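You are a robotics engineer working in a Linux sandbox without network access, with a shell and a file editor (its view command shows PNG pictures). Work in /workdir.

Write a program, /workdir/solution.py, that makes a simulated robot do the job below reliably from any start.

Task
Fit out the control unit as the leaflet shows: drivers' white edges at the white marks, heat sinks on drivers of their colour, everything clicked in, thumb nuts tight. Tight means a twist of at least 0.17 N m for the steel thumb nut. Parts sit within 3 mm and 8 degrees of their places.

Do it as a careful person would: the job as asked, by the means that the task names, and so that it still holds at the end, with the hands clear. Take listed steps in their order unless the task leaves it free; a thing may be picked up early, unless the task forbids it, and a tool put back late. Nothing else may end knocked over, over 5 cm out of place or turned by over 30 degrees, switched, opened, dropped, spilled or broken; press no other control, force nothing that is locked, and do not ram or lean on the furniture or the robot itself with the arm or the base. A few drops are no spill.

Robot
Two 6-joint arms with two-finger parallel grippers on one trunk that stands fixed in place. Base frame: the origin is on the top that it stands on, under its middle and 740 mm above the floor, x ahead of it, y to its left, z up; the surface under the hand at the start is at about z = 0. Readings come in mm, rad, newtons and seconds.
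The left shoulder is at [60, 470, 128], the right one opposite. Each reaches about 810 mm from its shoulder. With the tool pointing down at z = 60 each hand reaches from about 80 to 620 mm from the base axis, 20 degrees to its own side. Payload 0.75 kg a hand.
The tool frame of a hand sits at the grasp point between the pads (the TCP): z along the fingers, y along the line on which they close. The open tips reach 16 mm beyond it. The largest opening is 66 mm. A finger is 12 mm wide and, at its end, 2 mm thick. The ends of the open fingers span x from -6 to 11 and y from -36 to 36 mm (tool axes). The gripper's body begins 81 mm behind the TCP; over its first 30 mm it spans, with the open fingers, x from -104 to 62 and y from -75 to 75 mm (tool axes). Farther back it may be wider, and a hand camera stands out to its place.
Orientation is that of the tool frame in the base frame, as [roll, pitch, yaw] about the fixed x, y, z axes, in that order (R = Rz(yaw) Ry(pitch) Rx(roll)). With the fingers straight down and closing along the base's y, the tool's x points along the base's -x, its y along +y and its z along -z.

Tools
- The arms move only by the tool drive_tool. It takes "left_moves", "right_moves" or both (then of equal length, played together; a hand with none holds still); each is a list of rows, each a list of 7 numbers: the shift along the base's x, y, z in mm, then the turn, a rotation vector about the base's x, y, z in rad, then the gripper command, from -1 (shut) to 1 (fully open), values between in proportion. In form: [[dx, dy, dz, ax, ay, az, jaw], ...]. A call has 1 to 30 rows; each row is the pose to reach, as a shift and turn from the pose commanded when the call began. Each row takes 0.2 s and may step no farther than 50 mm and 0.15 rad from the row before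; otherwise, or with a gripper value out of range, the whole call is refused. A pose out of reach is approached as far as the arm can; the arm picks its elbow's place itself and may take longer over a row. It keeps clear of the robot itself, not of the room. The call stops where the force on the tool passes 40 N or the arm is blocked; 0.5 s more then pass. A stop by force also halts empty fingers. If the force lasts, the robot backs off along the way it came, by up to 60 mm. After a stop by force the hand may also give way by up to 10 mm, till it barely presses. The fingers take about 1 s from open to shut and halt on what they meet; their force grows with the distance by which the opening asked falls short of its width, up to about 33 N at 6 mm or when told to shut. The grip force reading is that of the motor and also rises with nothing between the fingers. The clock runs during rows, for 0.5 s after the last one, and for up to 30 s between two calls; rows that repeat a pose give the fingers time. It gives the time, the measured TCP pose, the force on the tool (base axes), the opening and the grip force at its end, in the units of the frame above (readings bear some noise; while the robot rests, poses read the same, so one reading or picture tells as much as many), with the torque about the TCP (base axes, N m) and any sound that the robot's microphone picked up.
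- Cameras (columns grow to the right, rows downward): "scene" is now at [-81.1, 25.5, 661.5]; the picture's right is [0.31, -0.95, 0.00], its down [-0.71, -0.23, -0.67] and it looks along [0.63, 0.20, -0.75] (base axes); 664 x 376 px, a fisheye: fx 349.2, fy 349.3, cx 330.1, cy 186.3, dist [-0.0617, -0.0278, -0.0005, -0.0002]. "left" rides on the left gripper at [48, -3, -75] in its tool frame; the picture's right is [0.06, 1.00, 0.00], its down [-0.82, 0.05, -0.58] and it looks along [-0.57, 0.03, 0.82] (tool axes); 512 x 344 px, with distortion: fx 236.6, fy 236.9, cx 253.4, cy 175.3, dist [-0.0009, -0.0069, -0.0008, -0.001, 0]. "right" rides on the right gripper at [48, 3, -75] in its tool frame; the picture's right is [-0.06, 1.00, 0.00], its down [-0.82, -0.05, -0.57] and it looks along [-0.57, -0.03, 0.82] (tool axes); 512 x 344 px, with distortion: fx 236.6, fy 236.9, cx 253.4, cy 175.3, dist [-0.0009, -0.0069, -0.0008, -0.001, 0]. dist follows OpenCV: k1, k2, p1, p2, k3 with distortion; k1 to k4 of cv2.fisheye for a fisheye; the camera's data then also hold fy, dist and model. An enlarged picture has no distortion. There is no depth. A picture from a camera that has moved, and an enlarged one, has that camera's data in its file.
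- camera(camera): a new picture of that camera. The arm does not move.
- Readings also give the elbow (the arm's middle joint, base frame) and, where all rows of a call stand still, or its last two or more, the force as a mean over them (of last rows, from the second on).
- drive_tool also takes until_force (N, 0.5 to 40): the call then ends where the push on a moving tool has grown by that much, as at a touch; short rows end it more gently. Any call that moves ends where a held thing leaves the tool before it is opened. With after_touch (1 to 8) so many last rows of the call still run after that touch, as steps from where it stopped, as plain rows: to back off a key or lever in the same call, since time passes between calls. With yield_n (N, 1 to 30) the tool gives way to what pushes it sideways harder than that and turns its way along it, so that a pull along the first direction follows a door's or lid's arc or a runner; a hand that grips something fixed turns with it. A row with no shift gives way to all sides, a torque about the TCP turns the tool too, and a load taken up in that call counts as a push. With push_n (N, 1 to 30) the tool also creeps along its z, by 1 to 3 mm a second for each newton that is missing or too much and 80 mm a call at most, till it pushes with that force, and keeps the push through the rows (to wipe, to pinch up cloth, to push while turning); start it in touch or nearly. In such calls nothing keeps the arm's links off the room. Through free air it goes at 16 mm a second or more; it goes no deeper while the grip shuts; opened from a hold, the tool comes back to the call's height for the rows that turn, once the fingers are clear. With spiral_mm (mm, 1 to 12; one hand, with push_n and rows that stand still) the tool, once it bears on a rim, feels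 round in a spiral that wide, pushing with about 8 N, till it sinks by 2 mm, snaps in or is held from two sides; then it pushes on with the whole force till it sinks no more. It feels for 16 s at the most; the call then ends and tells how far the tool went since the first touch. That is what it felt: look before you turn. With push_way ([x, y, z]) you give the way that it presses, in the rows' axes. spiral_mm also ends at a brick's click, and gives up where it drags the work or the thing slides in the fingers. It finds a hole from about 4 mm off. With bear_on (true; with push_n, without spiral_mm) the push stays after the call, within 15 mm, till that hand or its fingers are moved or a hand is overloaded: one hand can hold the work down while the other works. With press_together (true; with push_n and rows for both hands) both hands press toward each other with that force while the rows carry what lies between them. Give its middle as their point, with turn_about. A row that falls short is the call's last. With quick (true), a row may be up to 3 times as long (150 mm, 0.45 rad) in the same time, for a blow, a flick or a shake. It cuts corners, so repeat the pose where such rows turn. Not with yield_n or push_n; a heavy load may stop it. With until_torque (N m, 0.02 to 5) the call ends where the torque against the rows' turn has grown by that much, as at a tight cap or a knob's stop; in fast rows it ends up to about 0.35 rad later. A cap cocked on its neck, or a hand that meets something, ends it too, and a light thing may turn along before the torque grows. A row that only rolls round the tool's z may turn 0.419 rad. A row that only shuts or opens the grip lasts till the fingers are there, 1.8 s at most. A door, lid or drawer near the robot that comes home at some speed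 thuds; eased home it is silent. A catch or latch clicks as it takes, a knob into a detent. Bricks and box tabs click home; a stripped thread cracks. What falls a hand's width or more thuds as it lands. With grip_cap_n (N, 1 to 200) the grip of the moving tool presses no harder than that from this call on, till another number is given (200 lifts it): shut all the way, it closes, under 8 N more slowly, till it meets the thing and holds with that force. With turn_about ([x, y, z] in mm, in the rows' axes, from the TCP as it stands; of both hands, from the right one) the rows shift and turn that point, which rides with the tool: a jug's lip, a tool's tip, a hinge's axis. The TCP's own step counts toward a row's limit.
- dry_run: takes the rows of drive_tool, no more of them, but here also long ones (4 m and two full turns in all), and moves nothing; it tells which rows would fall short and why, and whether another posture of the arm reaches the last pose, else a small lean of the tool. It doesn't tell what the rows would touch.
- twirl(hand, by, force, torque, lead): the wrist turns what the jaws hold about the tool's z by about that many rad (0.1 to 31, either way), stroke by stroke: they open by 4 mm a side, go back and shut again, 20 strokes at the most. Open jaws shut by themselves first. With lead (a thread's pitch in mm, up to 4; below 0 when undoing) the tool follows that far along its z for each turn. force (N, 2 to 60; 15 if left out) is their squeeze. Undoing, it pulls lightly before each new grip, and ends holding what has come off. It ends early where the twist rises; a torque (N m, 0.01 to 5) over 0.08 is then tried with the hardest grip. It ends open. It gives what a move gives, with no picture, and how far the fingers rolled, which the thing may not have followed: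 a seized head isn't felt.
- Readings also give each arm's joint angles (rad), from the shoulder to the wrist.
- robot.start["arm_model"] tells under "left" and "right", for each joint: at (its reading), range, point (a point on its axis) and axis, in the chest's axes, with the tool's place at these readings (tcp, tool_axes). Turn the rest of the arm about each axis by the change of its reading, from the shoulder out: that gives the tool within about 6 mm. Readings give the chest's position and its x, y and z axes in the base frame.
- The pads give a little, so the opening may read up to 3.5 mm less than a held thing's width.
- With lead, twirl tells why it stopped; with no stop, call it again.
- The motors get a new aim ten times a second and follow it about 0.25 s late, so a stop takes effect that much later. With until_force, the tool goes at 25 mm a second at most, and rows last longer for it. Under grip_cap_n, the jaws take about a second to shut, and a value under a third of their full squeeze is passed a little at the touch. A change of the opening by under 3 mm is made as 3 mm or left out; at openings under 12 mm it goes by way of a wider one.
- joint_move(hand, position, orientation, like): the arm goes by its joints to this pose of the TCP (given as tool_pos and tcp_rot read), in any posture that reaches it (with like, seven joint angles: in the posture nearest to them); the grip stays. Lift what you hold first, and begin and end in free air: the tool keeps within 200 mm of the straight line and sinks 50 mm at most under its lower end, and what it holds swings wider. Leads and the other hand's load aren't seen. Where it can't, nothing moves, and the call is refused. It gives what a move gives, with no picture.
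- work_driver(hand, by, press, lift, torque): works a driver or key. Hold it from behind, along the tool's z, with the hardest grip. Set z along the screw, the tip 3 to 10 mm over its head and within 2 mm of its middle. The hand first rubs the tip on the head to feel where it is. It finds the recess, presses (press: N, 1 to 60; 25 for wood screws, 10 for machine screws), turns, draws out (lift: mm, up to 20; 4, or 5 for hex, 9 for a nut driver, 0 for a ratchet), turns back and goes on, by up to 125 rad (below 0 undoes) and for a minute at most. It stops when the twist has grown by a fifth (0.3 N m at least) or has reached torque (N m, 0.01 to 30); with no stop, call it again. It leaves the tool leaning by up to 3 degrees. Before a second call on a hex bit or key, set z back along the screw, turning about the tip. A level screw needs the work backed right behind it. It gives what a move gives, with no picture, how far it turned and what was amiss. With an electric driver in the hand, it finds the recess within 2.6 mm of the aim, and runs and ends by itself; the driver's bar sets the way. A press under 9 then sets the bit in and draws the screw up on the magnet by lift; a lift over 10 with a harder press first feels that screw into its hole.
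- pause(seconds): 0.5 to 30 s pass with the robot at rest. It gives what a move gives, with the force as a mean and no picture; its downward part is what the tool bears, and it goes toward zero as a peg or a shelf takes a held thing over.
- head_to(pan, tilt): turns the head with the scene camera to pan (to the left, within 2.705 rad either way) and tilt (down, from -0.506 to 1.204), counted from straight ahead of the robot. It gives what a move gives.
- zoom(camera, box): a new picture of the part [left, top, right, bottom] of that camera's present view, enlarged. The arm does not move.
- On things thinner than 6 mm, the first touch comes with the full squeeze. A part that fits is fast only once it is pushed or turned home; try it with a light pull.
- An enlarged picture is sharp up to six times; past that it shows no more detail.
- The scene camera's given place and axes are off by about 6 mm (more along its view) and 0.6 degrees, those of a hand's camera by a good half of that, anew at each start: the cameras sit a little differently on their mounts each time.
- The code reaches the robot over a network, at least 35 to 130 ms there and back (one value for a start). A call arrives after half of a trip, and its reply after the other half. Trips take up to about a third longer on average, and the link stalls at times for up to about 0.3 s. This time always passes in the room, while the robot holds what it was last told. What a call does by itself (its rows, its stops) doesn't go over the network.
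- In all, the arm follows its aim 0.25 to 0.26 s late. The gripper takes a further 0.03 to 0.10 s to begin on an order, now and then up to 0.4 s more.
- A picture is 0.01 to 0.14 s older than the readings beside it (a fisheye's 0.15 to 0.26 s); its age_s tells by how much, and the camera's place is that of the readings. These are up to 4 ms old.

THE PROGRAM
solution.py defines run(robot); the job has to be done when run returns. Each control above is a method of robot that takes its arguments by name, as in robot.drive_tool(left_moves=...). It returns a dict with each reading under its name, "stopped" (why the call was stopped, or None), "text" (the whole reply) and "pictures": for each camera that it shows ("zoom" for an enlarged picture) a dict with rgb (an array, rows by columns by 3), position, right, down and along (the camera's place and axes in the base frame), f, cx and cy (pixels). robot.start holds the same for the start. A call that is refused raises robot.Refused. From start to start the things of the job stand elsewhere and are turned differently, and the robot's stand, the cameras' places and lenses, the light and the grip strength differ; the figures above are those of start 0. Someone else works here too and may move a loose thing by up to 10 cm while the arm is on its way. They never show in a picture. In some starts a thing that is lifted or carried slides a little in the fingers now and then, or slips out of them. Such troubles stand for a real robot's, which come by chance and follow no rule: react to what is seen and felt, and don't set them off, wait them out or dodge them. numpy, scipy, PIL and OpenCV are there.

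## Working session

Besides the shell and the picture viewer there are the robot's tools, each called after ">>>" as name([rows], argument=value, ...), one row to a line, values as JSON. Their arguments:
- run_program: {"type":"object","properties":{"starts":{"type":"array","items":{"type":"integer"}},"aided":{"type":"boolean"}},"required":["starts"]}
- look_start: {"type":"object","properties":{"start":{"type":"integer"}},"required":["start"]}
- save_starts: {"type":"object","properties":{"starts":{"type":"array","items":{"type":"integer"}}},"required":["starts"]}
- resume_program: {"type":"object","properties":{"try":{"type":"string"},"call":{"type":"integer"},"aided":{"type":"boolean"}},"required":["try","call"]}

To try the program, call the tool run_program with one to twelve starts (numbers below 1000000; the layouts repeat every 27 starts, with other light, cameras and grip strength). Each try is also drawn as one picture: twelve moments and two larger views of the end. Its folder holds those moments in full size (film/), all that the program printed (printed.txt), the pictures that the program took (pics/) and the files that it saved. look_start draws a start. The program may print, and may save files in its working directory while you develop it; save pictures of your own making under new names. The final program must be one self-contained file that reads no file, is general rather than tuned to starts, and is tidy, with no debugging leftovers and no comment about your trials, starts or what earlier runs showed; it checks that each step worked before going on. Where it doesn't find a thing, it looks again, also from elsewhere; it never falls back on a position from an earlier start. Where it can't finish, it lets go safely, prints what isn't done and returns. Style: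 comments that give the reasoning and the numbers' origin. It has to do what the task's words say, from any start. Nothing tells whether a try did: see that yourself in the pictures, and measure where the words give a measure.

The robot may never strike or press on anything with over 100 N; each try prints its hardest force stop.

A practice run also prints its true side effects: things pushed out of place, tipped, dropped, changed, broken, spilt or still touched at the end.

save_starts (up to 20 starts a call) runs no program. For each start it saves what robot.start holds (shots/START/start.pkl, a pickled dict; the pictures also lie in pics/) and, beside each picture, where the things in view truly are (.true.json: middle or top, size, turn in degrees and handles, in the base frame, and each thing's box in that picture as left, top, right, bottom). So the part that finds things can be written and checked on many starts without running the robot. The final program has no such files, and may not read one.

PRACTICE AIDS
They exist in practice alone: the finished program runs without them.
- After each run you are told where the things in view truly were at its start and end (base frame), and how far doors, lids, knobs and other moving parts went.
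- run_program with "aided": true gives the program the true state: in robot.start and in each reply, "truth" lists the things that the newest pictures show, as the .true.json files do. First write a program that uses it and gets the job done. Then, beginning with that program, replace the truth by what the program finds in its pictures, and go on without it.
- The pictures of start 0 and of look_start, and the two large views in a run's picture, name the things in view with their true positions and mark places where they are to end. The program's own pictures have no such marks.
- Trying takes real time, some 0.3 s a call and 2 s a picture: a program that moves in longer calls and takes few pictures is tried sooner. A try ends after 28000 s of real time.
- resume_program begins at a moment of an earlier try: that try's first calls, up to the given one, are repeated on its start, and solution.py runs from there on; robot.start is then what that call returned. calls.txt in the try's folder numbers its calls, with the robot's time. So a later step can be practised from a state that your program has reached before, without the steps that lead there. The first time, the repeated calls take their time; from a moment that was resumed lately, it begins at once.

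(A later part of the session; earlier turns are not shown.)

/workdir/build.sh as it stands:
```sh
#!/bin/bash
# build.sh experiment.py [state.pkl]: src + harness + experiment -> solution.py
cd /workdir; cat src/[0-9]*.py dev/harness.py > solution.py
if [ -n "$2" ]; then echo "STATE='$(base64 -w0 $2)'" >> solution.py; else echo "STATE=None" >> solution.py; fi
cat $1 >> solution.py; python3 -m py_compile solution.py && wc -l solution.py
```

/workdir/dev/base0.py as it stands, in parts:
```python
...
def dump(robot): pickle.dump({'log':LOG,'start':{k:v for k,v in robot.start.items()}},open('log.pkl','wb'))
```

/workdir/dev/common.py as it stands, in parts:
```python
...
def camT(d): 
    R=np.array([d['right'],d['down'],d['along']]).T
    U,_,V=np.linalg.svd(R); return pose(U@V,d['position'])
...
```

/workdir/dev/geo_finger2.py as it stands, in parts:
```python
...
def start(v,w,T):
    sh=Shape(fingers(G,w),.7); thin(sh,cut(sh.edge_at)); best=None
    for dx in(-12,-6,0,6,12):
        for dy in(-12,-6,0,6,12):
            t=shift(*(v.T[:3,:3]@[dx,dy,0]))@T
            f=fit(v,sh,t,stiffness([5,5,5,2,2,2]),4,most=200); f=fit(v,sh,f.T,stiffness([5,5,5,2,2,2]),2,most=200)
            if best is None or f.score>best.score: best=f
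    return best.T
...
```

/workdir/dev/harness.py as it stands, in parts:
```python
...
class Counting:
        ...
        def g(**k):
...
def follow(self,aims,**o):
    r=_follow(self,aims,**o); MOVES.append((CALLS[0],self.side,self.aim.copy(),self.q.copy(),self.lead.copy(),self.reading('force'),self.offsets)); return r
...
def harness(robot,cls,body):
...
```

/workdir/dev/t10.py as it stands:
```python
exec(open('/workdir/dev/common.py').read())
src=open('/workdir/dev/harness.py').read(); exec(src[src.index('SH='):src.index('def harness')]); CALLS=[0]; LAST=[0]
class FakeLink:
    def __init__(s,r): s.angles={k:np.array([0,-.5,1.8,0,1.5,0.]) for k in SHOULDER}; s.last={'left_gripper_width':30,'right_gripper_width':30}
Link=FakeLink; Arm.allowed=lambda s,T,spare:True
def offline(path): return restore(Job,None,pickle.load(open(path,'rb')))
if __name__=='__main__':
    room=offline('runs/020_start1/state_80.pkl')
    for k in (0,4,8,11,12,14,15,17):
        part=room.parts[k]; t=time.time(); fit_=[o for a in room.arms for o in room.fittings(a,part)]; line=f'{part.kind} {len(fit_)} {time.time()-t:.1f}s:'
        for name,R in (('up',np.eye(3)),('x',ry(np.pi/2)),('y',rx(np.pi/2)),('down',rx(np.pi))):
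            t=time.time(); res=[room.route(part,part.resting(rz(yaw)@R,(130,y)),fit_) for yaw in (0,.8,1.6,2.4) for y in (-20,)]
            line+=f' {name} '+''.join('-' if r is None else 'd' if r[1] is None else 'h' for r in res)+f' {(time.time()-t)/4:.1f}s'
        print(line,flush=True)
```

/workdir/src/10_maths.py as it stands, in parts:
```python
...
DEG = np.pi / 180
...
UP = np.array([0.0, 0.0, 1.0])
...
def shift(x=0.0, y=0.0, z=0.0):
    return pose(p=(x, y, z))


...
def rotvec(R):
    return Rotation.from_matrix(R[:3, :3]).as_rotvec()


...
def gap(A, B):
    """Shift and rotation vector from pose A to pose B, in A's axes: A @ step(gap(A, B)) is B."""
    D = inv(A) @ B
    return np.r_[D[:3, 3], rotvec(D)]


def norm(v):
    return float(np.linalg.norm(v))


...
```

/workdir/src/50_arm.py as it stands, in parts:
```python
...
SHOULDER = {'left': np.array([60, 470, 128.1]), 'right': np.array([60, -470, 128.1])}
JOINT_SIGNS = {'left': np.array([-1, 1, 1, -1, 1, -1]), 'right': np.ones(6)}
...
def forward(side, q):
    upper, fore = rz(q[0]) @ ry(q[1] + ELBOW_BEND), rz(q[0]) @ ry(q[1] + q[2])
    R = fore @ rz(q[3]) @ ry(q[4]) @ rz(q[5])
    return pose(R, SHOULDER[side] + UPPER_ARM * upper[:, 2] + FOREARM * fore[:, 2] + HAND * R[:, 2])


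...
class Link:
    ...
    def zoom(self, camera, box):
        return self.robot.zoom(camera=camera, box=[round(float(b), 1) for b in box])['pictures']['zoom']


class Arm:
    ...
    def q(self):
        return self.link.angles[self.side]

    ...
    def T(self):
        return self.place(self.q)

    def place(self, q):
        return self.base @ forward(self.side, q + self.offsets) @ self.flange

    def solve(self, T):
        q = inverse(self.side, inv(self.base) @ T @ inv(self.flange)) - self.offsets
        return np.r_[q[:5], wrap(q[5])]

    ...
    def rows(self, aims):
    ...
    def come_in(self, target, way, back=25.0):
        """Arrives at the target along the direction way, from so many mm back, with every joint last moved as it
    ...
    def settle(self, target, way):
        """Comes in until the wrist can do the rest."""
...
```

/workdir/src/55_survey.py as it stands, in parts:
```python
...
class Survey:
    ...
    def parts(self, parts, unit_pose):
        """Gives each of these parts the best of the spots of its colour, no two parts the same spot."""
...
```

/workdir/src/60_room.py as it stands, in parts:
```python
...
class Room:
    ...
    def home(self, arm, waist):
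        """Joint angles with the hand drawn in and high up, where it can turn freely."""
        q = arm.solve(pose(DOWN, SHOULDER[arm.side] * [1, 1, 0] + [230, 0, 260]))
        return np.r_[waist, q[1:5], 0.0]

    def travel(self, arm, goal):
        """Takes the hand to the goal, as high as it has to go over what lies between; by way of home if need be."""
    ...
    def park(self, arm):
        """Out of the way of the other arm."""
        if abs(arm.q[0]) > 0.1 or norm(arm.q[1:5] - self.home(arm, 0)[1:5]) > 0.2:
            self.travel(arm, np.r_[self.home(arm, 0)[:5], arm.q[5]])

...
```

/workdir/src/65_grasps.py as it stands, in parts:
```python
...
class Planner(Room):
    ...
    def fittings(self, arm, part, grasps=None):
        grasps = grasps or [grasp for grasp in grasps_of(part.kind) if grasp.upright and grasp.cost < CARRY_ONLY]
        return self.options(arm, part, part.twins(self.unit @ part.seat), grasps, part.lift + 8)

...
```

```bash
cd /workdir; grep STAIR runs/027_start1/printed.txt | sed 's/np.float64(//g; s/)//g; s/,//g'
```

```text
STAIR 4 2 [1.3 -1.1 -0.5 -0.5 -0.9 -1.5 1.0 8.3 8.0 10.0 10.0 19.4 20.2 20.2 20.3 20.8 18.8 11.3 11.3 13.8 4.3 4.0 4.1 4.6 -4.1 -4.6 -4.8 -4.6 -15.5 -15.6 -14.7 -14.7 -19.4 -19.7 -19.7 -24.2 -24.1] others [ -0.75   1.07   2.     0.01 -24.07  -1.76]
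STAIR 3 2 [0.0 0.0 3.0 3.0 3.0 3.0 7.0 10.0 10.0 14.0 14.0 17.0 19.0 19.0 19.0 19.0 16.0 16.0 16.0 16.0 16.0 5.0 3.0 3.0 3.0 3.0 3.0 -7.0 -7.1 -7.1 -7.1 -7.1 -19.0 -19.0 -19.0 -19.0 -19.0] others [  0.82   2.2   -3.07 -19.03  -0.14   3.83]
STAIR 0 1 [0.0 0.3 0.3 0.5 3.5 3.7 5.6 6.1 6.6 9.5 11.9 12.0 12.6 12.7 12.9 12.9 12.8 12.8 12.7 12.6 11.2 7.8 7.8 7.5 6.0 4.6 5.0 3.2 2.8 -0.8 -1.2 -1.4 -2.8 -3.7 -4.9 -5.1 -5.3] others [-5.34  3.82 -5.03 -2.01  4.21  2.66]
STAIR 2 2 [1.8 0.8 2.3 3.3 3.7 6.8 10.7 10.7 9.1 9.4 10.1 12.5 16.2 16.0 14.6 15.0 15.0 9.2 7.0 3.6 1.0 3.7 2.7 1.7 1.0 -1.3 -2.2 -6.1 -8.3 -7.1 -8.1 -12.5 -19.8 -17.8 -17.8 -18.3 -19.3] others [  1.95   3.06 -19.35  -6.01   1.29   1.95]
STAIR 1 4 [-1.2 -1.1 -0.4 -0.3 0.1 4.8 3.5 5.5 16.4 16.6 27.0 29.6 31.7 32.1 32.4 33.3 30.5 30.5 30.8 30.1 30.3 29.0 29.0 26.3 24.8 19.3 17.6 13.2 14.0 -0.2 0.3 -1.9 -4.4 -17.6 -17.9 -20.2 -23.0] others [ -1.94 -22.96  -8.68  -0.99   6.64  -1.93]
```

```bash
cd /workdir; cat > dev/x_kick.py <<'E'
def body(room):
    LIMIT[0]=2000
    arm=room.arms[0]; part=room.parts[11]; o=room.fittings(arm,part)[0]
    target=shift(z=40)@o.T@o.grasp.T
    room.travel(arm,arm.solve(shift(z=30)@target)); arm.settle(target,-UP)
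    a0=arm.q.copy(); a0[1]+=0.008; W=np.array([0,0,0,1,1,1.]); rng=np.random.default_rng(0)
    for name,prof in (('k16',(16,16,0)),('k25',(25,25,0)),('k25one',(25,0)),('osc',(18,-14,11,-9,7,-5,3,0)),('osc2',(16,16,-12,-12,9,9,-6,-6,0)),('slow',(22,22,14,8,4,0)),('k40',(40,40,0))):
        out=[]; q0=arm.q.copy()
        for rep in range(14):
            a=a0+W*rng.uniform(-4,4,6)*1e-3
            arm.follow([a+W*k*1e-3 for k in prof]+[a]); out.append((arm.q-a)[3:]*1e3)
        print('KICK',name,'mean',np.mean(out,0),'sd',np.std(out,0),'others',(arm.q-q0)[:3]*1e3)
    # shoulder-only descents
    for rep in range(4):
        arm.come_in(target,-UP); q0=arm.q.copy(); a=q0.copy(); a[1]=arm.aim[1]; out=[]
        for k in range(5):
            a[1]+=0.007; arm.follow([a.copy()]*2); out.append((arm.q-q0)*1e3)
        print('DESC',np.array(out)[:,1],out[-1])
def run(robot): harness(robot,Job,body)
E
./build.sh dev/x_kick.py runs/025_start1/state_503.pkl
```

```text
2055 solution.py
```

>>> resume_program(try="025_start1", call=503)

```text
start 1: the program ran to its end; ended at 793 s after 124 calls; force stops 0; side effects: none; picture: runs/028_start1/film.png
truly, at the start (base frame, mm): control unit middle [314.0, 46.0, 47.0], turned -174.0 degrees; fan bridge middle [384.0, 280.0, 7.0], turned -92.0 degrees; red motor driver middle [166.0, 261.0, 7.0], turned -22.0 degrees; green motor driver middle [180.0, 460.0, 7.0], turned 167.0 degrees; blue motor driver middle [147.0, 182.0, 7.0], turned -118.0 degrees; purple motor driver middle [97.0, 348.0, 7.0], turned 133.0 degrees; red heat sink middle [297.0, 353.0, 7.0], turned 80.0 degrees; green heat sink middle [240.0, 157.0, 7.0], turned -134.0 degrees; blue heat sink middle [221.0, 452.0, 7.0],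 turned 165.0 degrees; purple heat sink middle [308.0, 150.0, 7.0], turned -20.0 degrees; red blade fuse middle [366.0, -286.0, 3.0], turned 149.0 degrees; blue blade fuse middle [340.0, -93.0, 3.0], turned -143.0 degrees; yellow blade fuse middle [186.0, -63.0, 3.0], turned -167.0 degrees; relay middle [217.0, -302.0, 15.0], turned -95.0 degrees; green terminal block middle [127.0, -354.0, 6.0], turned -167.0 degrees; orange terminal block middle [152.0, -196.0, 6.0], turned 56.0 degrees
truly, at the end (base frame, mm): control unit middle [314.0, 48.0, 47.0], turned -174.0 degrees; fan bridge middle [384.0, 280.0, 7.0], turned -92.0 degrees; red motor driver middle [370.0, 32.0, 52.0], turned -174.0 degrees; green motor driver middle [334.0, 28.0, 52.0], turned -175.0 degrees; blue motor driver middle [147.0, 182.0, 7.0], turned -118.0 degrees; purple motor driver middle [97.0, 348.0, 7.0], turned 133.0 degrees; red heat sink middle [370.0, 31.0, 65.0], turned -174.0 degrees; blue heat sink middle [221.0, 452.0, 7.0], turned 165.0 degrees; red blade fuse middle [380.0, 87.0, 56.0], turned 6.0 degrees; blue blade fuse middle [340.0, -93.0, 3.0], turned -143.0 degrees; yellow blade fuse middle [186.0, -63.0, 3.0], turned -167.0 degrees; relay middle [217.0, -302.0, 15.0], turned -95.0 degrees; green terminal block middle [274.0, 74.0, 57.0], turned 6.0 degrees; orange terminal block middle [152.0, -196.0, 6.0], turned 56.0 degrees; steel thumb nut middle [391.0, -172.0, 7.0], turned 92.0 degrees; steel thumb nut middle [438.0, -214.0, 7.0], turned -66.0 degrees
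[503]   travel left 1 5 30
[505]       rested [ 0.32 -5.14  3.49  0.67 -4.98 -0.93]
[505]     settle [-0.38  0.05 -1.35] [ 0.3   0.23 -0.07]
KICK k16 mean [3.7  2.78 1.09] sd [1.41 4.02 2.43] others [ 0.91  2.2  -4.49]
KICK k25 mean [ 3.77 -1.68  1.92] sd [2.67 1.98 2.65] others [0.24 0.04 4.76]
KICK k25one mean [4.18 0.11 2.27] sd [1.47 2.99 1.41] others [-0.09 -0.94  1.58]
KICK osc mean [ 1.16 -3.39 -1.78] sd [1.34 1.86 1.92] others [-1.09  0.78  1.55]
KICK osc2 mean [ 1.   -6.04 -1.84] sd [1.92 1.61 1.58] others [-0.11  1.68 -0.89]
KICK slow mean [2.83 0.05 4.06] sd [2.52 3.51 2.54] others [ 0.82  1.38 -2.9 ]
KICK k40 mean [ 3.68 -0.32  3.31] sd [2.07 3.05 2.35] others [-0.75 -0.46 -0.92]
[604]       rested [-0.19 -1.18 -3.67  0.72  4.26 -1.45]
DESC [ 4.7  12.61 22.02 26.81 39.6 ] [ 0.79 39.6  -2.57  2.03  1.97  0.79]
[610]       rested [-0.71 -1.1  -0.42 -2.29  0.92 -1.97]
DESC [ 1.8  14.43 18.93 28.28 31.59] [ 0.03 31.59  3.3  -1.   -2.9  -5.98]
[616]       rested [ 2.59 -0.13  5.21  0.71 -3.68  5.34]
DESC [ 4.16 12.29 23.39 22.77 30.18] [ 0.39 30.18  1.35  0.01 -1.53  0.39]
[622]       rested [-0.85 -2.97  0.18 -1.3   2.18 -0.1 ]
DESC [ 6.13  9.11 19.37 26.14 27.02] [ 0.37 27.02  3.01  0.03 -2.03  0.36]
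[627] END real 98.13 cpu 1.6 sim 793.3
```

```bash
cd /workdir; grep -E "KICK|DESC" runs/028_start1/printed.txt
```

```text
KICK k16 mean [3.7  2.78 1.09] sd [1.41 4.02 2.43] others [ 0.91  2.2  -4.49]
KICK k25 mean [ 3.77 -1.68  1.92] sd [2.67 1.98 2.65] others [0.24 0.04 4.76]
KICK k25one mean [4.18 0.11 2.27] sd [1.47 2.99 1.41] others [-0.09 -0.94  1.58]
KICK osc mean [ 1.16 -3.39 -1.78] sd [1.34 1.86 1.92] others [-1.09  0.78  1.55]
KICK osc2 mean [ 1.   -6.04 -1.84] sd [1.92 1.61 1.58] others [-0.11  1.68 -0.89]
KICK slow mean [2.83 0.05 4.06] sd [2.52 3.51 2.54] others [ 0.82  1.38 -2.9 ]
KICK k40 mean [ 3.68 -0.32  3.31] sd [2.07 3.05 2.35] others [-0.75 -0.46 -0.92]
DESC [ 4.7  12.61 22.02 26.81 39.6 ] [ 0.79 39.6  -2.57  2.03  1.97  0.79]
DESC [ 1.8  14.43 18.93 28.28 31.59] [ 0.03 31.59  3.3  -1.   -2.9  -5.98]
DESC [ 4.16 12.29 23.39 22.77 30.18] [ 0.39 30.18  1.35  0.01 -1.53  0.39]
DESC [ 6.13  9.11 19.37 26.14 27.02] [ 0.37 27.02  3.01  0.03 -2.03  0.36]
```

```bash
cd /workdir; cat > dev/t15.py <<'E'
exec(open('/workdir/dev/common.py').read()); exec(open('/workdir/dev/t10.py').read().split("if __name__")[0].split('\n',1)[1])
room=offline('runs/025_start1/state_503.pkl'); D=pickle.load(open('runs/026_start1/dev.pkl','rb')); M={(m[0],m[1]):m for m in D['moves']}; out=[]
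for v in D['views']:
    m=M.get((v['call']-1,v['side']))
    if m:
        arm=room.arms[v['side']=='right']; g=gap(arm.place(m[3]),v['tool']); out.append(np.r_[v['call'],g[:3],g[3:]/DEG])
out=np.array(out); print(out[np.linalg.norm(out[:,1:4],axis=1)>0.4]); print(len(out),np.median(out,0),np.median(np.abs(out),0))
E
python3 dev/t15.py
```

```text
[[508.      0.775  -0.032   0.13    0.014   0.122   0.014]
 [512.      0.741  -0.202  -0.312   0.012   0.097  -0.   ]
 [516.      0.786  -0.017  -0.378   0.017  -0.073  -0.098]
 [520.      1.601   0.474   0.263  -0.02   -0.005  -0.13 ]
 [524.      1.508   0.51    0.702  -0.061   0.017  -0.095]
 [546.      0.499  -0.077   0.231  -0.051   0.027  -0.042]
 [550.      0.197  -0.443   0.199  -0.021   0.045  -0.063]
 [554.      0.905  -0.22    0.026  -0.013   0.008  -0.101]
 [562.      0.558  -0.222  -0.376  -0.011  -0.017  -0.04 ]
 [566.      0.651  -0.116   0.123  -0.034   0.031  -0.077]
 [571.     -1.037   0.982   0.622   0.049  -0.005   0.039]
 [574.     -0.961   1.261   0.595  -0.034  -0.033  -0.135]
 [582.     -0.865   1.128   0.491  -0.056   0.161  -0.024]
 [586.      0.287   0.879  -0.464  -0.007   0.031  -0.018]
 [591.      1.174  -0.609  -0.681  -0.099  -0.07   -0.18 ]
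 [593.      0.831  -0.712  -0.367  -0.077  -0.077  -0.113]
 [595.      1.173  -0.764  -0.671  -0.052  -0.086  -0.151]
 [604.      1.083  -0.428  -0.836  -0.079  -0.02   -0.074]
 [609.      0.423   0.297   0.056   0.036  -0.045  -0.068]
 [612.      0.217   0.351  -0.138   0.015  -0.008  -0.128]
 [615.      0.119   0.573  -0.237   0.018  -0.074  -0.105]
 [618.      0.2     0.571   0.08   -0.055  -0.144  -0.035]
 [621.      0.306   0.325   0.037  -0.044  -0.088  -0.067]
 [623.      0.331   0.182   0.167   0.012  -0.084  -0.094]
 [639.      0.276   0.458  -0.118  -0.006  -0.088  -0.128]
 [660.      0.589   0.719   0.177  -0.028  -0.145  -0.054]
 [663.      0.404   0.36   -0.188   0.023  -0.104  -0.085]
 [665.      0.578   0.127  -0.248   0.018   0.018  -0.015]
 [670.      0.618   0.319  -0.278  -0.035  -0.177  -0.034]
 [694.      0.513   0.082  -0.162  -0.03   -0.051   0.053]
 [697.      0.222   0.36   -0.104  -0.064  -0.052  -0.041]
 [700.      0.296   0.377  -0.29   -0.026  -0.063  -0.111]
 [703.      0.364   0.486   0.235   0.012  -0.04   -0.031]
 [706.      0.278   0.471  -0.106  -0.073  -0.04   -0.099]
 [720.      0.617   0.427   0.064   0.003  -0.057  -0.041]
 [741.      0.63    0.44   -0.173   0.044  -0.018  -0.055]
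 [744.      0.238   0.426  -0.075  -0.036   0.021  -0.111]
 [751.      0.622   0.413  -0.036  -0.072  -0.087  -0.006]
 [754.      0.364   0.369  -0.06   -0.022  -0.039  -0.123]
 [775.      0.682   0.231   0.176   0.002   0.      0.048]
 [796.      0.442   0.315   0.053   0.056   0.051  -0.034]
 [817.      0.441   0.229  -0.203   0.006  -0.041  -0.088]
 [839.      0.577   0.281  -0.142  -0.021  -0.06   -0.036]
 [842.      0.411   0.321   0.133  -0.038  -0.091  -0.115]
 [861.      0.519   0.484  -0.247   0.009  -0.055  -0.032]
 [883.      0.235  -0.327  -0.145  -0.021   0.023  -0.124]]
52 [632.5     0.417   0.306  -0.056  -0.017  -0.04   -0.068] [632.5     0.471   0.355   0.17    0.029   0.051   0.068]
```

```bash
cd /workdir; cat > dev/x_read.py <<'E'
def body(room):
    LIMIT[0]=2000; R=room.link.robot; rows=[]
    for arm in room.arms:
        room.park(arm); h=room.home(arm,0); rng=np.random.default_rng(1)
        for k in range(12):
            q=h+rng.uniform(-1,1,6)*[.5,.1,.15,.8,.5,2.5]
            r=arm.follow([q]*3); z=R.zoom(camera=arm.side,box=[100,100,300,240]); p=z['pictures']['zoom']
            if k==0: print(list(z.keys()),{a:b for a,b in p.items() if a!='rgb'}); print(r['text'])
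            rows.append((arm.side,r[arm.side+'_joint angles'],r[arm.side+'_tool_pos'],r[arm.side+'_tcp_rot'],p['position'],p['right'],p['down'],p['along']))
        arm.follow([h])
    pickle.dump(rows,open('rows.pkl','wb'))
def run(robot): harness(robot,Job,body)
E
./build.sh dev/x_read.py runs/025_start1/state_503.pkl
```

```text
2048 solution.py
```

>>> resume_program(try="025_start1", call=503)

```text
start 1: the program ran to its end; ended at 681 s after 53 calls; force stops 0; side effects: none; picture: runs/029_start1/film.png
truly, at the start (base frame, mm): control unit middle [314.0, 46.0, 47.0], turned -174.0 degrees; fan bridge middle [384.0, 280.0, 7.0], turned -92.0 degrees; red motor driver middle [166.0, 261.0, 7.0], turned -22.0 degrees; green motor driver middle [180.0, 460.0, 7.0], turned 167.0 degrees; blue motor driver middle [147.0, 182.0, 7.0], turned -118.0 degrees; purple motor driver middle [97.0, 348.0, 7.0], turned 133.0 degrees; red heat sink middle [297.0, 353.0, 7.0], turned 80.0 degrees; green heat sink middle [240.0, 157.0, 7.0], turned -134.0 degrees; blue heat sink middle [221.0, 452.0, 7.0], turned 165.0 degrees; purple heat sink middle [308.0, 150.0, 7.0], turned -20.0 degrees; red blade fuse middle [366.0, -286.0, 3.0], turned 149.0 degrees; blue blade fuse middle [340.0, -93.0, 3.0], turned -143.0 degrees; yellow blade fuse middle [186.0, -63.0, 3.0], turned -167.0 degrees; relay middle [217.0, -302.0, 15.0], turned -95.0 degrees; green terminal block middle [127.0, -354.0, 6.0], turned -167.0 degrees; orange terminal block middle [152.0, -196.0, 6.0], turned 56.0 degrees
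truly, at the end (base frame, mm): control unit middle [314.0, 48.0, 47.0], turned -174.0 degrees; fan bridge middle [384.0, 280.0, 7.0], turned -92.0 degrees; red motor driver middle [370.0, 32.0, 52.0], turned -174.0 degrees; green motor driver middle [334.0, 28.0, 52.0], turned -175.0 degrees; blue motor driver middle [147.0, 182.0, 7.0], turned -118.0 degrees; purple motor driver middle [97.0, 348.0, 7.0], turned 133.0 degrees; blue heat sink middle [221.0, 452.0, 7.0], turned 165.0 degrees; red blade fuse middle [380.0, 87.0, 56.0], turned 6.0 degrees; blue blade fuse middle [340.0, -93.0, 3.0], turned -143.0 degrees; yellow blade fuse middle [186.0, -63.0, 3.0], turned -167.0 degrees; relay middle [217.0, -302.0, 15.0], turned -95.0 degrees; green terminal block middle [274.0, 74.0, 57.0], turned 6.0 degrees; orange terminal block middle [152.0, -196.0, 6.0], turned 56.0 degrees; steel thumb nut middle [391.0, -172.0, 7.0], turned 92.0 degrees; steel thumb nut middle [438.0, -214.0, 7.0], turned -66.0 degrees; square fan middle [348.0, -383.0, 8.0], turned 45.0 degrees
[503]   travel left 1 20 30
['stopped', 'text', '2.47 times; it has an f, cx and cy of its own', 'pictures'] {'position': array([298.9, 539.3, 353.1]), 'right': array([-0.5 ,  0.7 ,  0.51]), 'down': array([ 0.62, -0.12,  0.78]), 'along': array([ 0.6 ,  0.7 , -0.37]), 'f': 583.9, 'cx': 387.7, 'cy': 185.5, 'age_s': 0.042}
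t: 597.8
left_tool_pos: [350.2, 602.1, 318.6]
left_tcp_rot: [2.522, 0.402, -2.852]
left_force: [-5.5, -0.5, -4.3]
left_mean force: [-5.84, -0.65, -4.2]
left_ft_torque: [-0.11, 0.16, 0.09]
left_gripper_width: 21.8
left_gripper_force: 0.0
left_joint angles: [-0.012, -0.312, 0.0, 1.761, -0.702, 1.517, 0.382]
left_elbow: [24.9, 469.8, 432.0]
right_tool_pos: [296.4, -478.7, 257.7]
right_tcp_rot: [3.114, -0.064, -1.826]
right_force: [1.4, -0.1, 0.3]
right_mean force: [1.55, -0.27, -0.2]
right_ft_torque: [0.01, 0.01, 0.05]
right_gripper_width: 33.8
right_gripper_force: 0.1
right_joint angles: [0.01, -0.372, 0.0, 1.85, -0.056, 1.707, -1.312]
right_elbow: [7.0, -470.9, 428.9]
left joints allow a turn about the tool's z of: [3.316, -2.618]
chest position: [-0.0, 0.2, 128.1]
chest axes: [[1.0, 0.0, 0.0], [0.0, 1.0, 0.0], [0.0, 0.0, 1.0]]
head pan, tilt: [0.002, 0.998]
['stopped', 'text', '2.47 times; it has an f, cx and cy of its own', 'pictures'] {'position': array([ 300.6, -401.2,  355.8]), 'right': array([-0.39,  0.75,  0.53]), 'down': array([ 0.67, -0.16,  0.73]), 'along': array([ 0.63,  0.64, -0.44]), 'f': 583.9, 'cx': 387.7, 'cy': 185.5, 'age_s': 0.041}
t: 640.8
left_tool_pos: [295.0, 467.4, 254.2]
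left_tcp_rot: [-3.133, -0.045, -3.14]
left_force: [1.7, -0.5, -2.2]
left_mean force: [1.55, -0.41, -1.66]
left_ft_torque: [0.07, 0.03, 0.0]
left_gripper_width: 21.8
left_gripper_force: 0.1
left_joint angles: [0.003, -0.375, 0.0, 1.864, 0.009, 1.698, 0.005]
left_elbow: [5.0, 470.1, 429.0]
right_tool_pos: [354.3, -343.3, 313.5]
right_tcp_rot: [2.566, 0.382, -2.836]
right_force: [-5.2, -1.2, -2.6]
right_mean force: [-5.27, -1.0, -3.99]
right_ft_torque: [-0.08, 0.14, 0.13]
right_gripper_width: 33.8
right_gripper_force: 0.1
right_joint angles: [0.016, -0.297, 0.0, 1.745, 0.658, 1.524, -0.38]
right_elbow: [29.1, -470.1, 432.0]
right joints allow a turn about the tool's z of: [3.316, -2.618]
chest position: [-0.0, 0.2, 128.1]
chest axes: [[1.0, 0.0, 0.0], [0.0, 1.0, 0.0], [0.0, 0.0, 1.0]]
head pan, tilt: [0.002, 0.998]
[556] END real 54.99 cpu 1.55 sim 680.5
```

```bash
cd /workdir; cat > dev/t16.py <<'E'
exec(open('/workdir/dev/common.py').read())
rows=pickle.load(open('runs/029_start1/rows.pkl','rb'))
for side in SHOULDER:
    rs=[r for r in rows if r[0]==side]; Q=np.array([np.array(r[1])[[0,1,3,4,5,6]]*JOINT_SIGNS[side] for r in rs])
    F=np.array([forward(side,q) for q in Q]); P=np.array([r[2] for r in rs]); C=np.array([r[4] for r in rs])
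    Rt=np.array([Rotation.from_euler('xyz',r[3]).as_matrix() for r in rs]); Rc=np.array([camT(dict(position=r[4],right=r[5],down=r[6],along=r[7]))[:3,:3] for r in rs])
    print(side,'tool_pos - FK',(P-F[:,:3,3]).mean(0),(P-F[:,:3,3]).std(0)); print(' rot vs FK',np.array([rotvec(a@b[:3,:3].T) for a,b in zip(Rt,F)]).mean(0)*1e3,np.array([rotvec(a@b[:3,:3].T) for a,b in zip(Rt,F)]).std(0)*1e3)
    for name,RR in (('FK',F[:,:3,:3]),('rot',Rt)):
      for n2,PP in (('pos',P),('FK',F[:,:3,3])):
        A=np.vstack([np.c_[R,np.eye(3)] for R in RR]); x=np.linalg.lstsq(A,(C-PP).ravel(),rcond=None)[0]; print(' ',name,n2,'m,b',x,'res',((C-PP).ravel()-A@x).std())
      M=np.array([rotvec((a.T@b)@(RR[0].T@Rc[0]).T) for a,b in zip(RR,Rc)]); print('  mount rot sd',M.std(0)*1e3)
    A=np.vstack([np.c_[R,np.eye(3)] for R in Rc]); x=np.linalg.lstsq(A,(C-P).ravel(),rcond=None)[0]; print('  Rc',x,((C-P).ravel()-A@x).std())
    print(P-F[:,:3,3])
E
python3 dev/t16.py; python3 - <<'E'
import pickle
s=pickle.load(open('/workdir/shots/1/start.pkl','rb')); print(s['arm_model']['left']); print(s['chest position'])
E
```

```text
left tool_pos - FK [-0.359 -0.022 -0.009] [0.202 0.325 0.249]
 rot vs FK [-0.154 -0.739  0.793] [0.905 0.945 0.895]
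  FK pos m,b [ 48.04   -2.953 -74.432   0.256   0.024  -1.039] res 0.15362678247392778
  FK FK m,b [ 47.947  -3.016 -74.72   -0.108   0.067  -1.29 ] res 0.20545930269775192
  mount rot sd [0.736 0.9   0.858]
  rot pos m,b [ 48.     -2.864 -74.462   0.26    0.034  -1.04 ] res 0.14129799485656763
  rot FK m,b [ 47.907  -2.926 -74.75   -0.104   0.076  -1.291] res 0.21377033529019152
  mount rot sd [0.648 0.887 0.654]
  Rc [ -0.022   3.497 -88.586   0.221  -0.001  -1.07 ] 0.12989357526310627
[[-0.226 -0.357  0.171]
 [-0.3    0.043  0.072]
 [-0.274  0.347 -0.394]
 [-0.628 -0.019 -0.32 ]
 [-0.733 -0.421  0.133]
 [-0.198  0.057  0.153]
 [-0.044  0.647  0.219]
 [-0.397 -0.464  0.073]
 [-0.458  0.158  0.357]
 [-0.073  0.069 -0.057]
 [-0.483  0.089 -0.037]
 [-0.492 -0.414 -0.476]]
right tool_pos - FK [-0.359  0.076  0.001] [0.3   0.248 0.208]
 rot vs FK [-0.109  0.208 -0.825] [1.257 1.087 1.045]
  FK pos m,b [ 48.056   2.898 -74.52    0.43   -0.893   0.795] res 0.15825933419708008
  FK FK m,b [ 47.956   2.87  -74.855   0.05   -0.767   0.507] res 0.16088644653550413
  mount rot sd [0.556 1.12  0.892]
  rot pos m,b [ 47.981   2.901 -74.605   0.39   -0.909   0.743] res 0.14633441416539178
  rot FK m,b [ 47.882   2.873 -74.94    0.009  -0.783   0.455] res 0.1803025332038132
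  mount rot sd [0.715 0.732 0.639]
  Rc [  0.019   3.562 -88.666   0.381  -0.923   0.763] 0.13967453457426796
[[ 0.326 -0.193 -0.036]
 [-0.075  0.37   0.069]
 [-0.813  0.145 -0.413]
 [-0.436  0.419 -0.276]
 [-0.627 -0.132 -0.038]
 [-0.661  0.016 -0.067]
 [-0.081  0.208  0.001]
 [-0.282  0.161  0.316]
 [-0.598 -0.306  0.187]
 [-0.351 -0.275 -0.092]
 [-0.26   0.083  0.022]
 [-0.453  0.413  0.345]]
{'at': [0.64315, -0.12741, 0.0, 1.43553, -0.0014, 1.84289, 0.64263], 'range': [[-3.05433, 3.05433], [-1.81514, 1.22173], [0.0, 0.0], [0.03491, 3.10669], [-3.05433, 3.05433], [-1.8326, 2.19911], [-3.05433, 3.05433]], 'point': [[60.0, 470.0, -48.0], [60.0, 470.0, 0.0], [60.0, 470.0, 0.0], [76.8, 457.4, 305.2], [231.3, 341.6, 357.1], [308.6, 283.7, 383.1], [307.9, 284.4, 278.3]], 'axis': [[0.0, 0.0, -1.0], [0.5997, 0.8002, 0.0], [0.0, 0.0, 0.0], [0.5997, 0.8002, 0.0], [-0.7728, 0.5791, -0.2597], [0.5994, 0.8004, 0.0013], [0.0067, -0.0067, 1.0]], 'slides': [False, False, False, False, False, False, False], 'tcp': [307.3, 285.0, 183.4], 'tool_axes': [[-1.0, -0.0006, 0.0059], [-0.0006, 1.0, 0.0067], [-0.0059, 0.0067, -1.0]]}
[-0.0, 0.2, 128.1]
```

```bash
cd /workdir; grep -h -i -E "commanded|spiral|touch" runs/0{19,2*}*/printed.txt | cut -c1-420 | sort | uniq -c | sort -rn | head -8; grep -h -A3 -i spiral runs/026_start1/calls.txt | head -12 | cut -c1-400
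```

```text
      1 [635] STOPPED drive_tool stopped in row 3 (left hand): the force on the tool passed its limit at 41 N (the readings are from after the stop); the commanded
      1 [404] TROUBLE stopped in row 4 (right hand): the held thing left the tool; the commanded pose is now the measured one
      1 [404] STOPPED drive_tool stopped in row 4 (right hand): the held thing left the tool; the commanded pose is now the measured one
      1 [264] STOPPED drive_tool stopped in row 2 (left hand): it sank and bears again, or is held from two sides; the commanded pose is now the measured one
```

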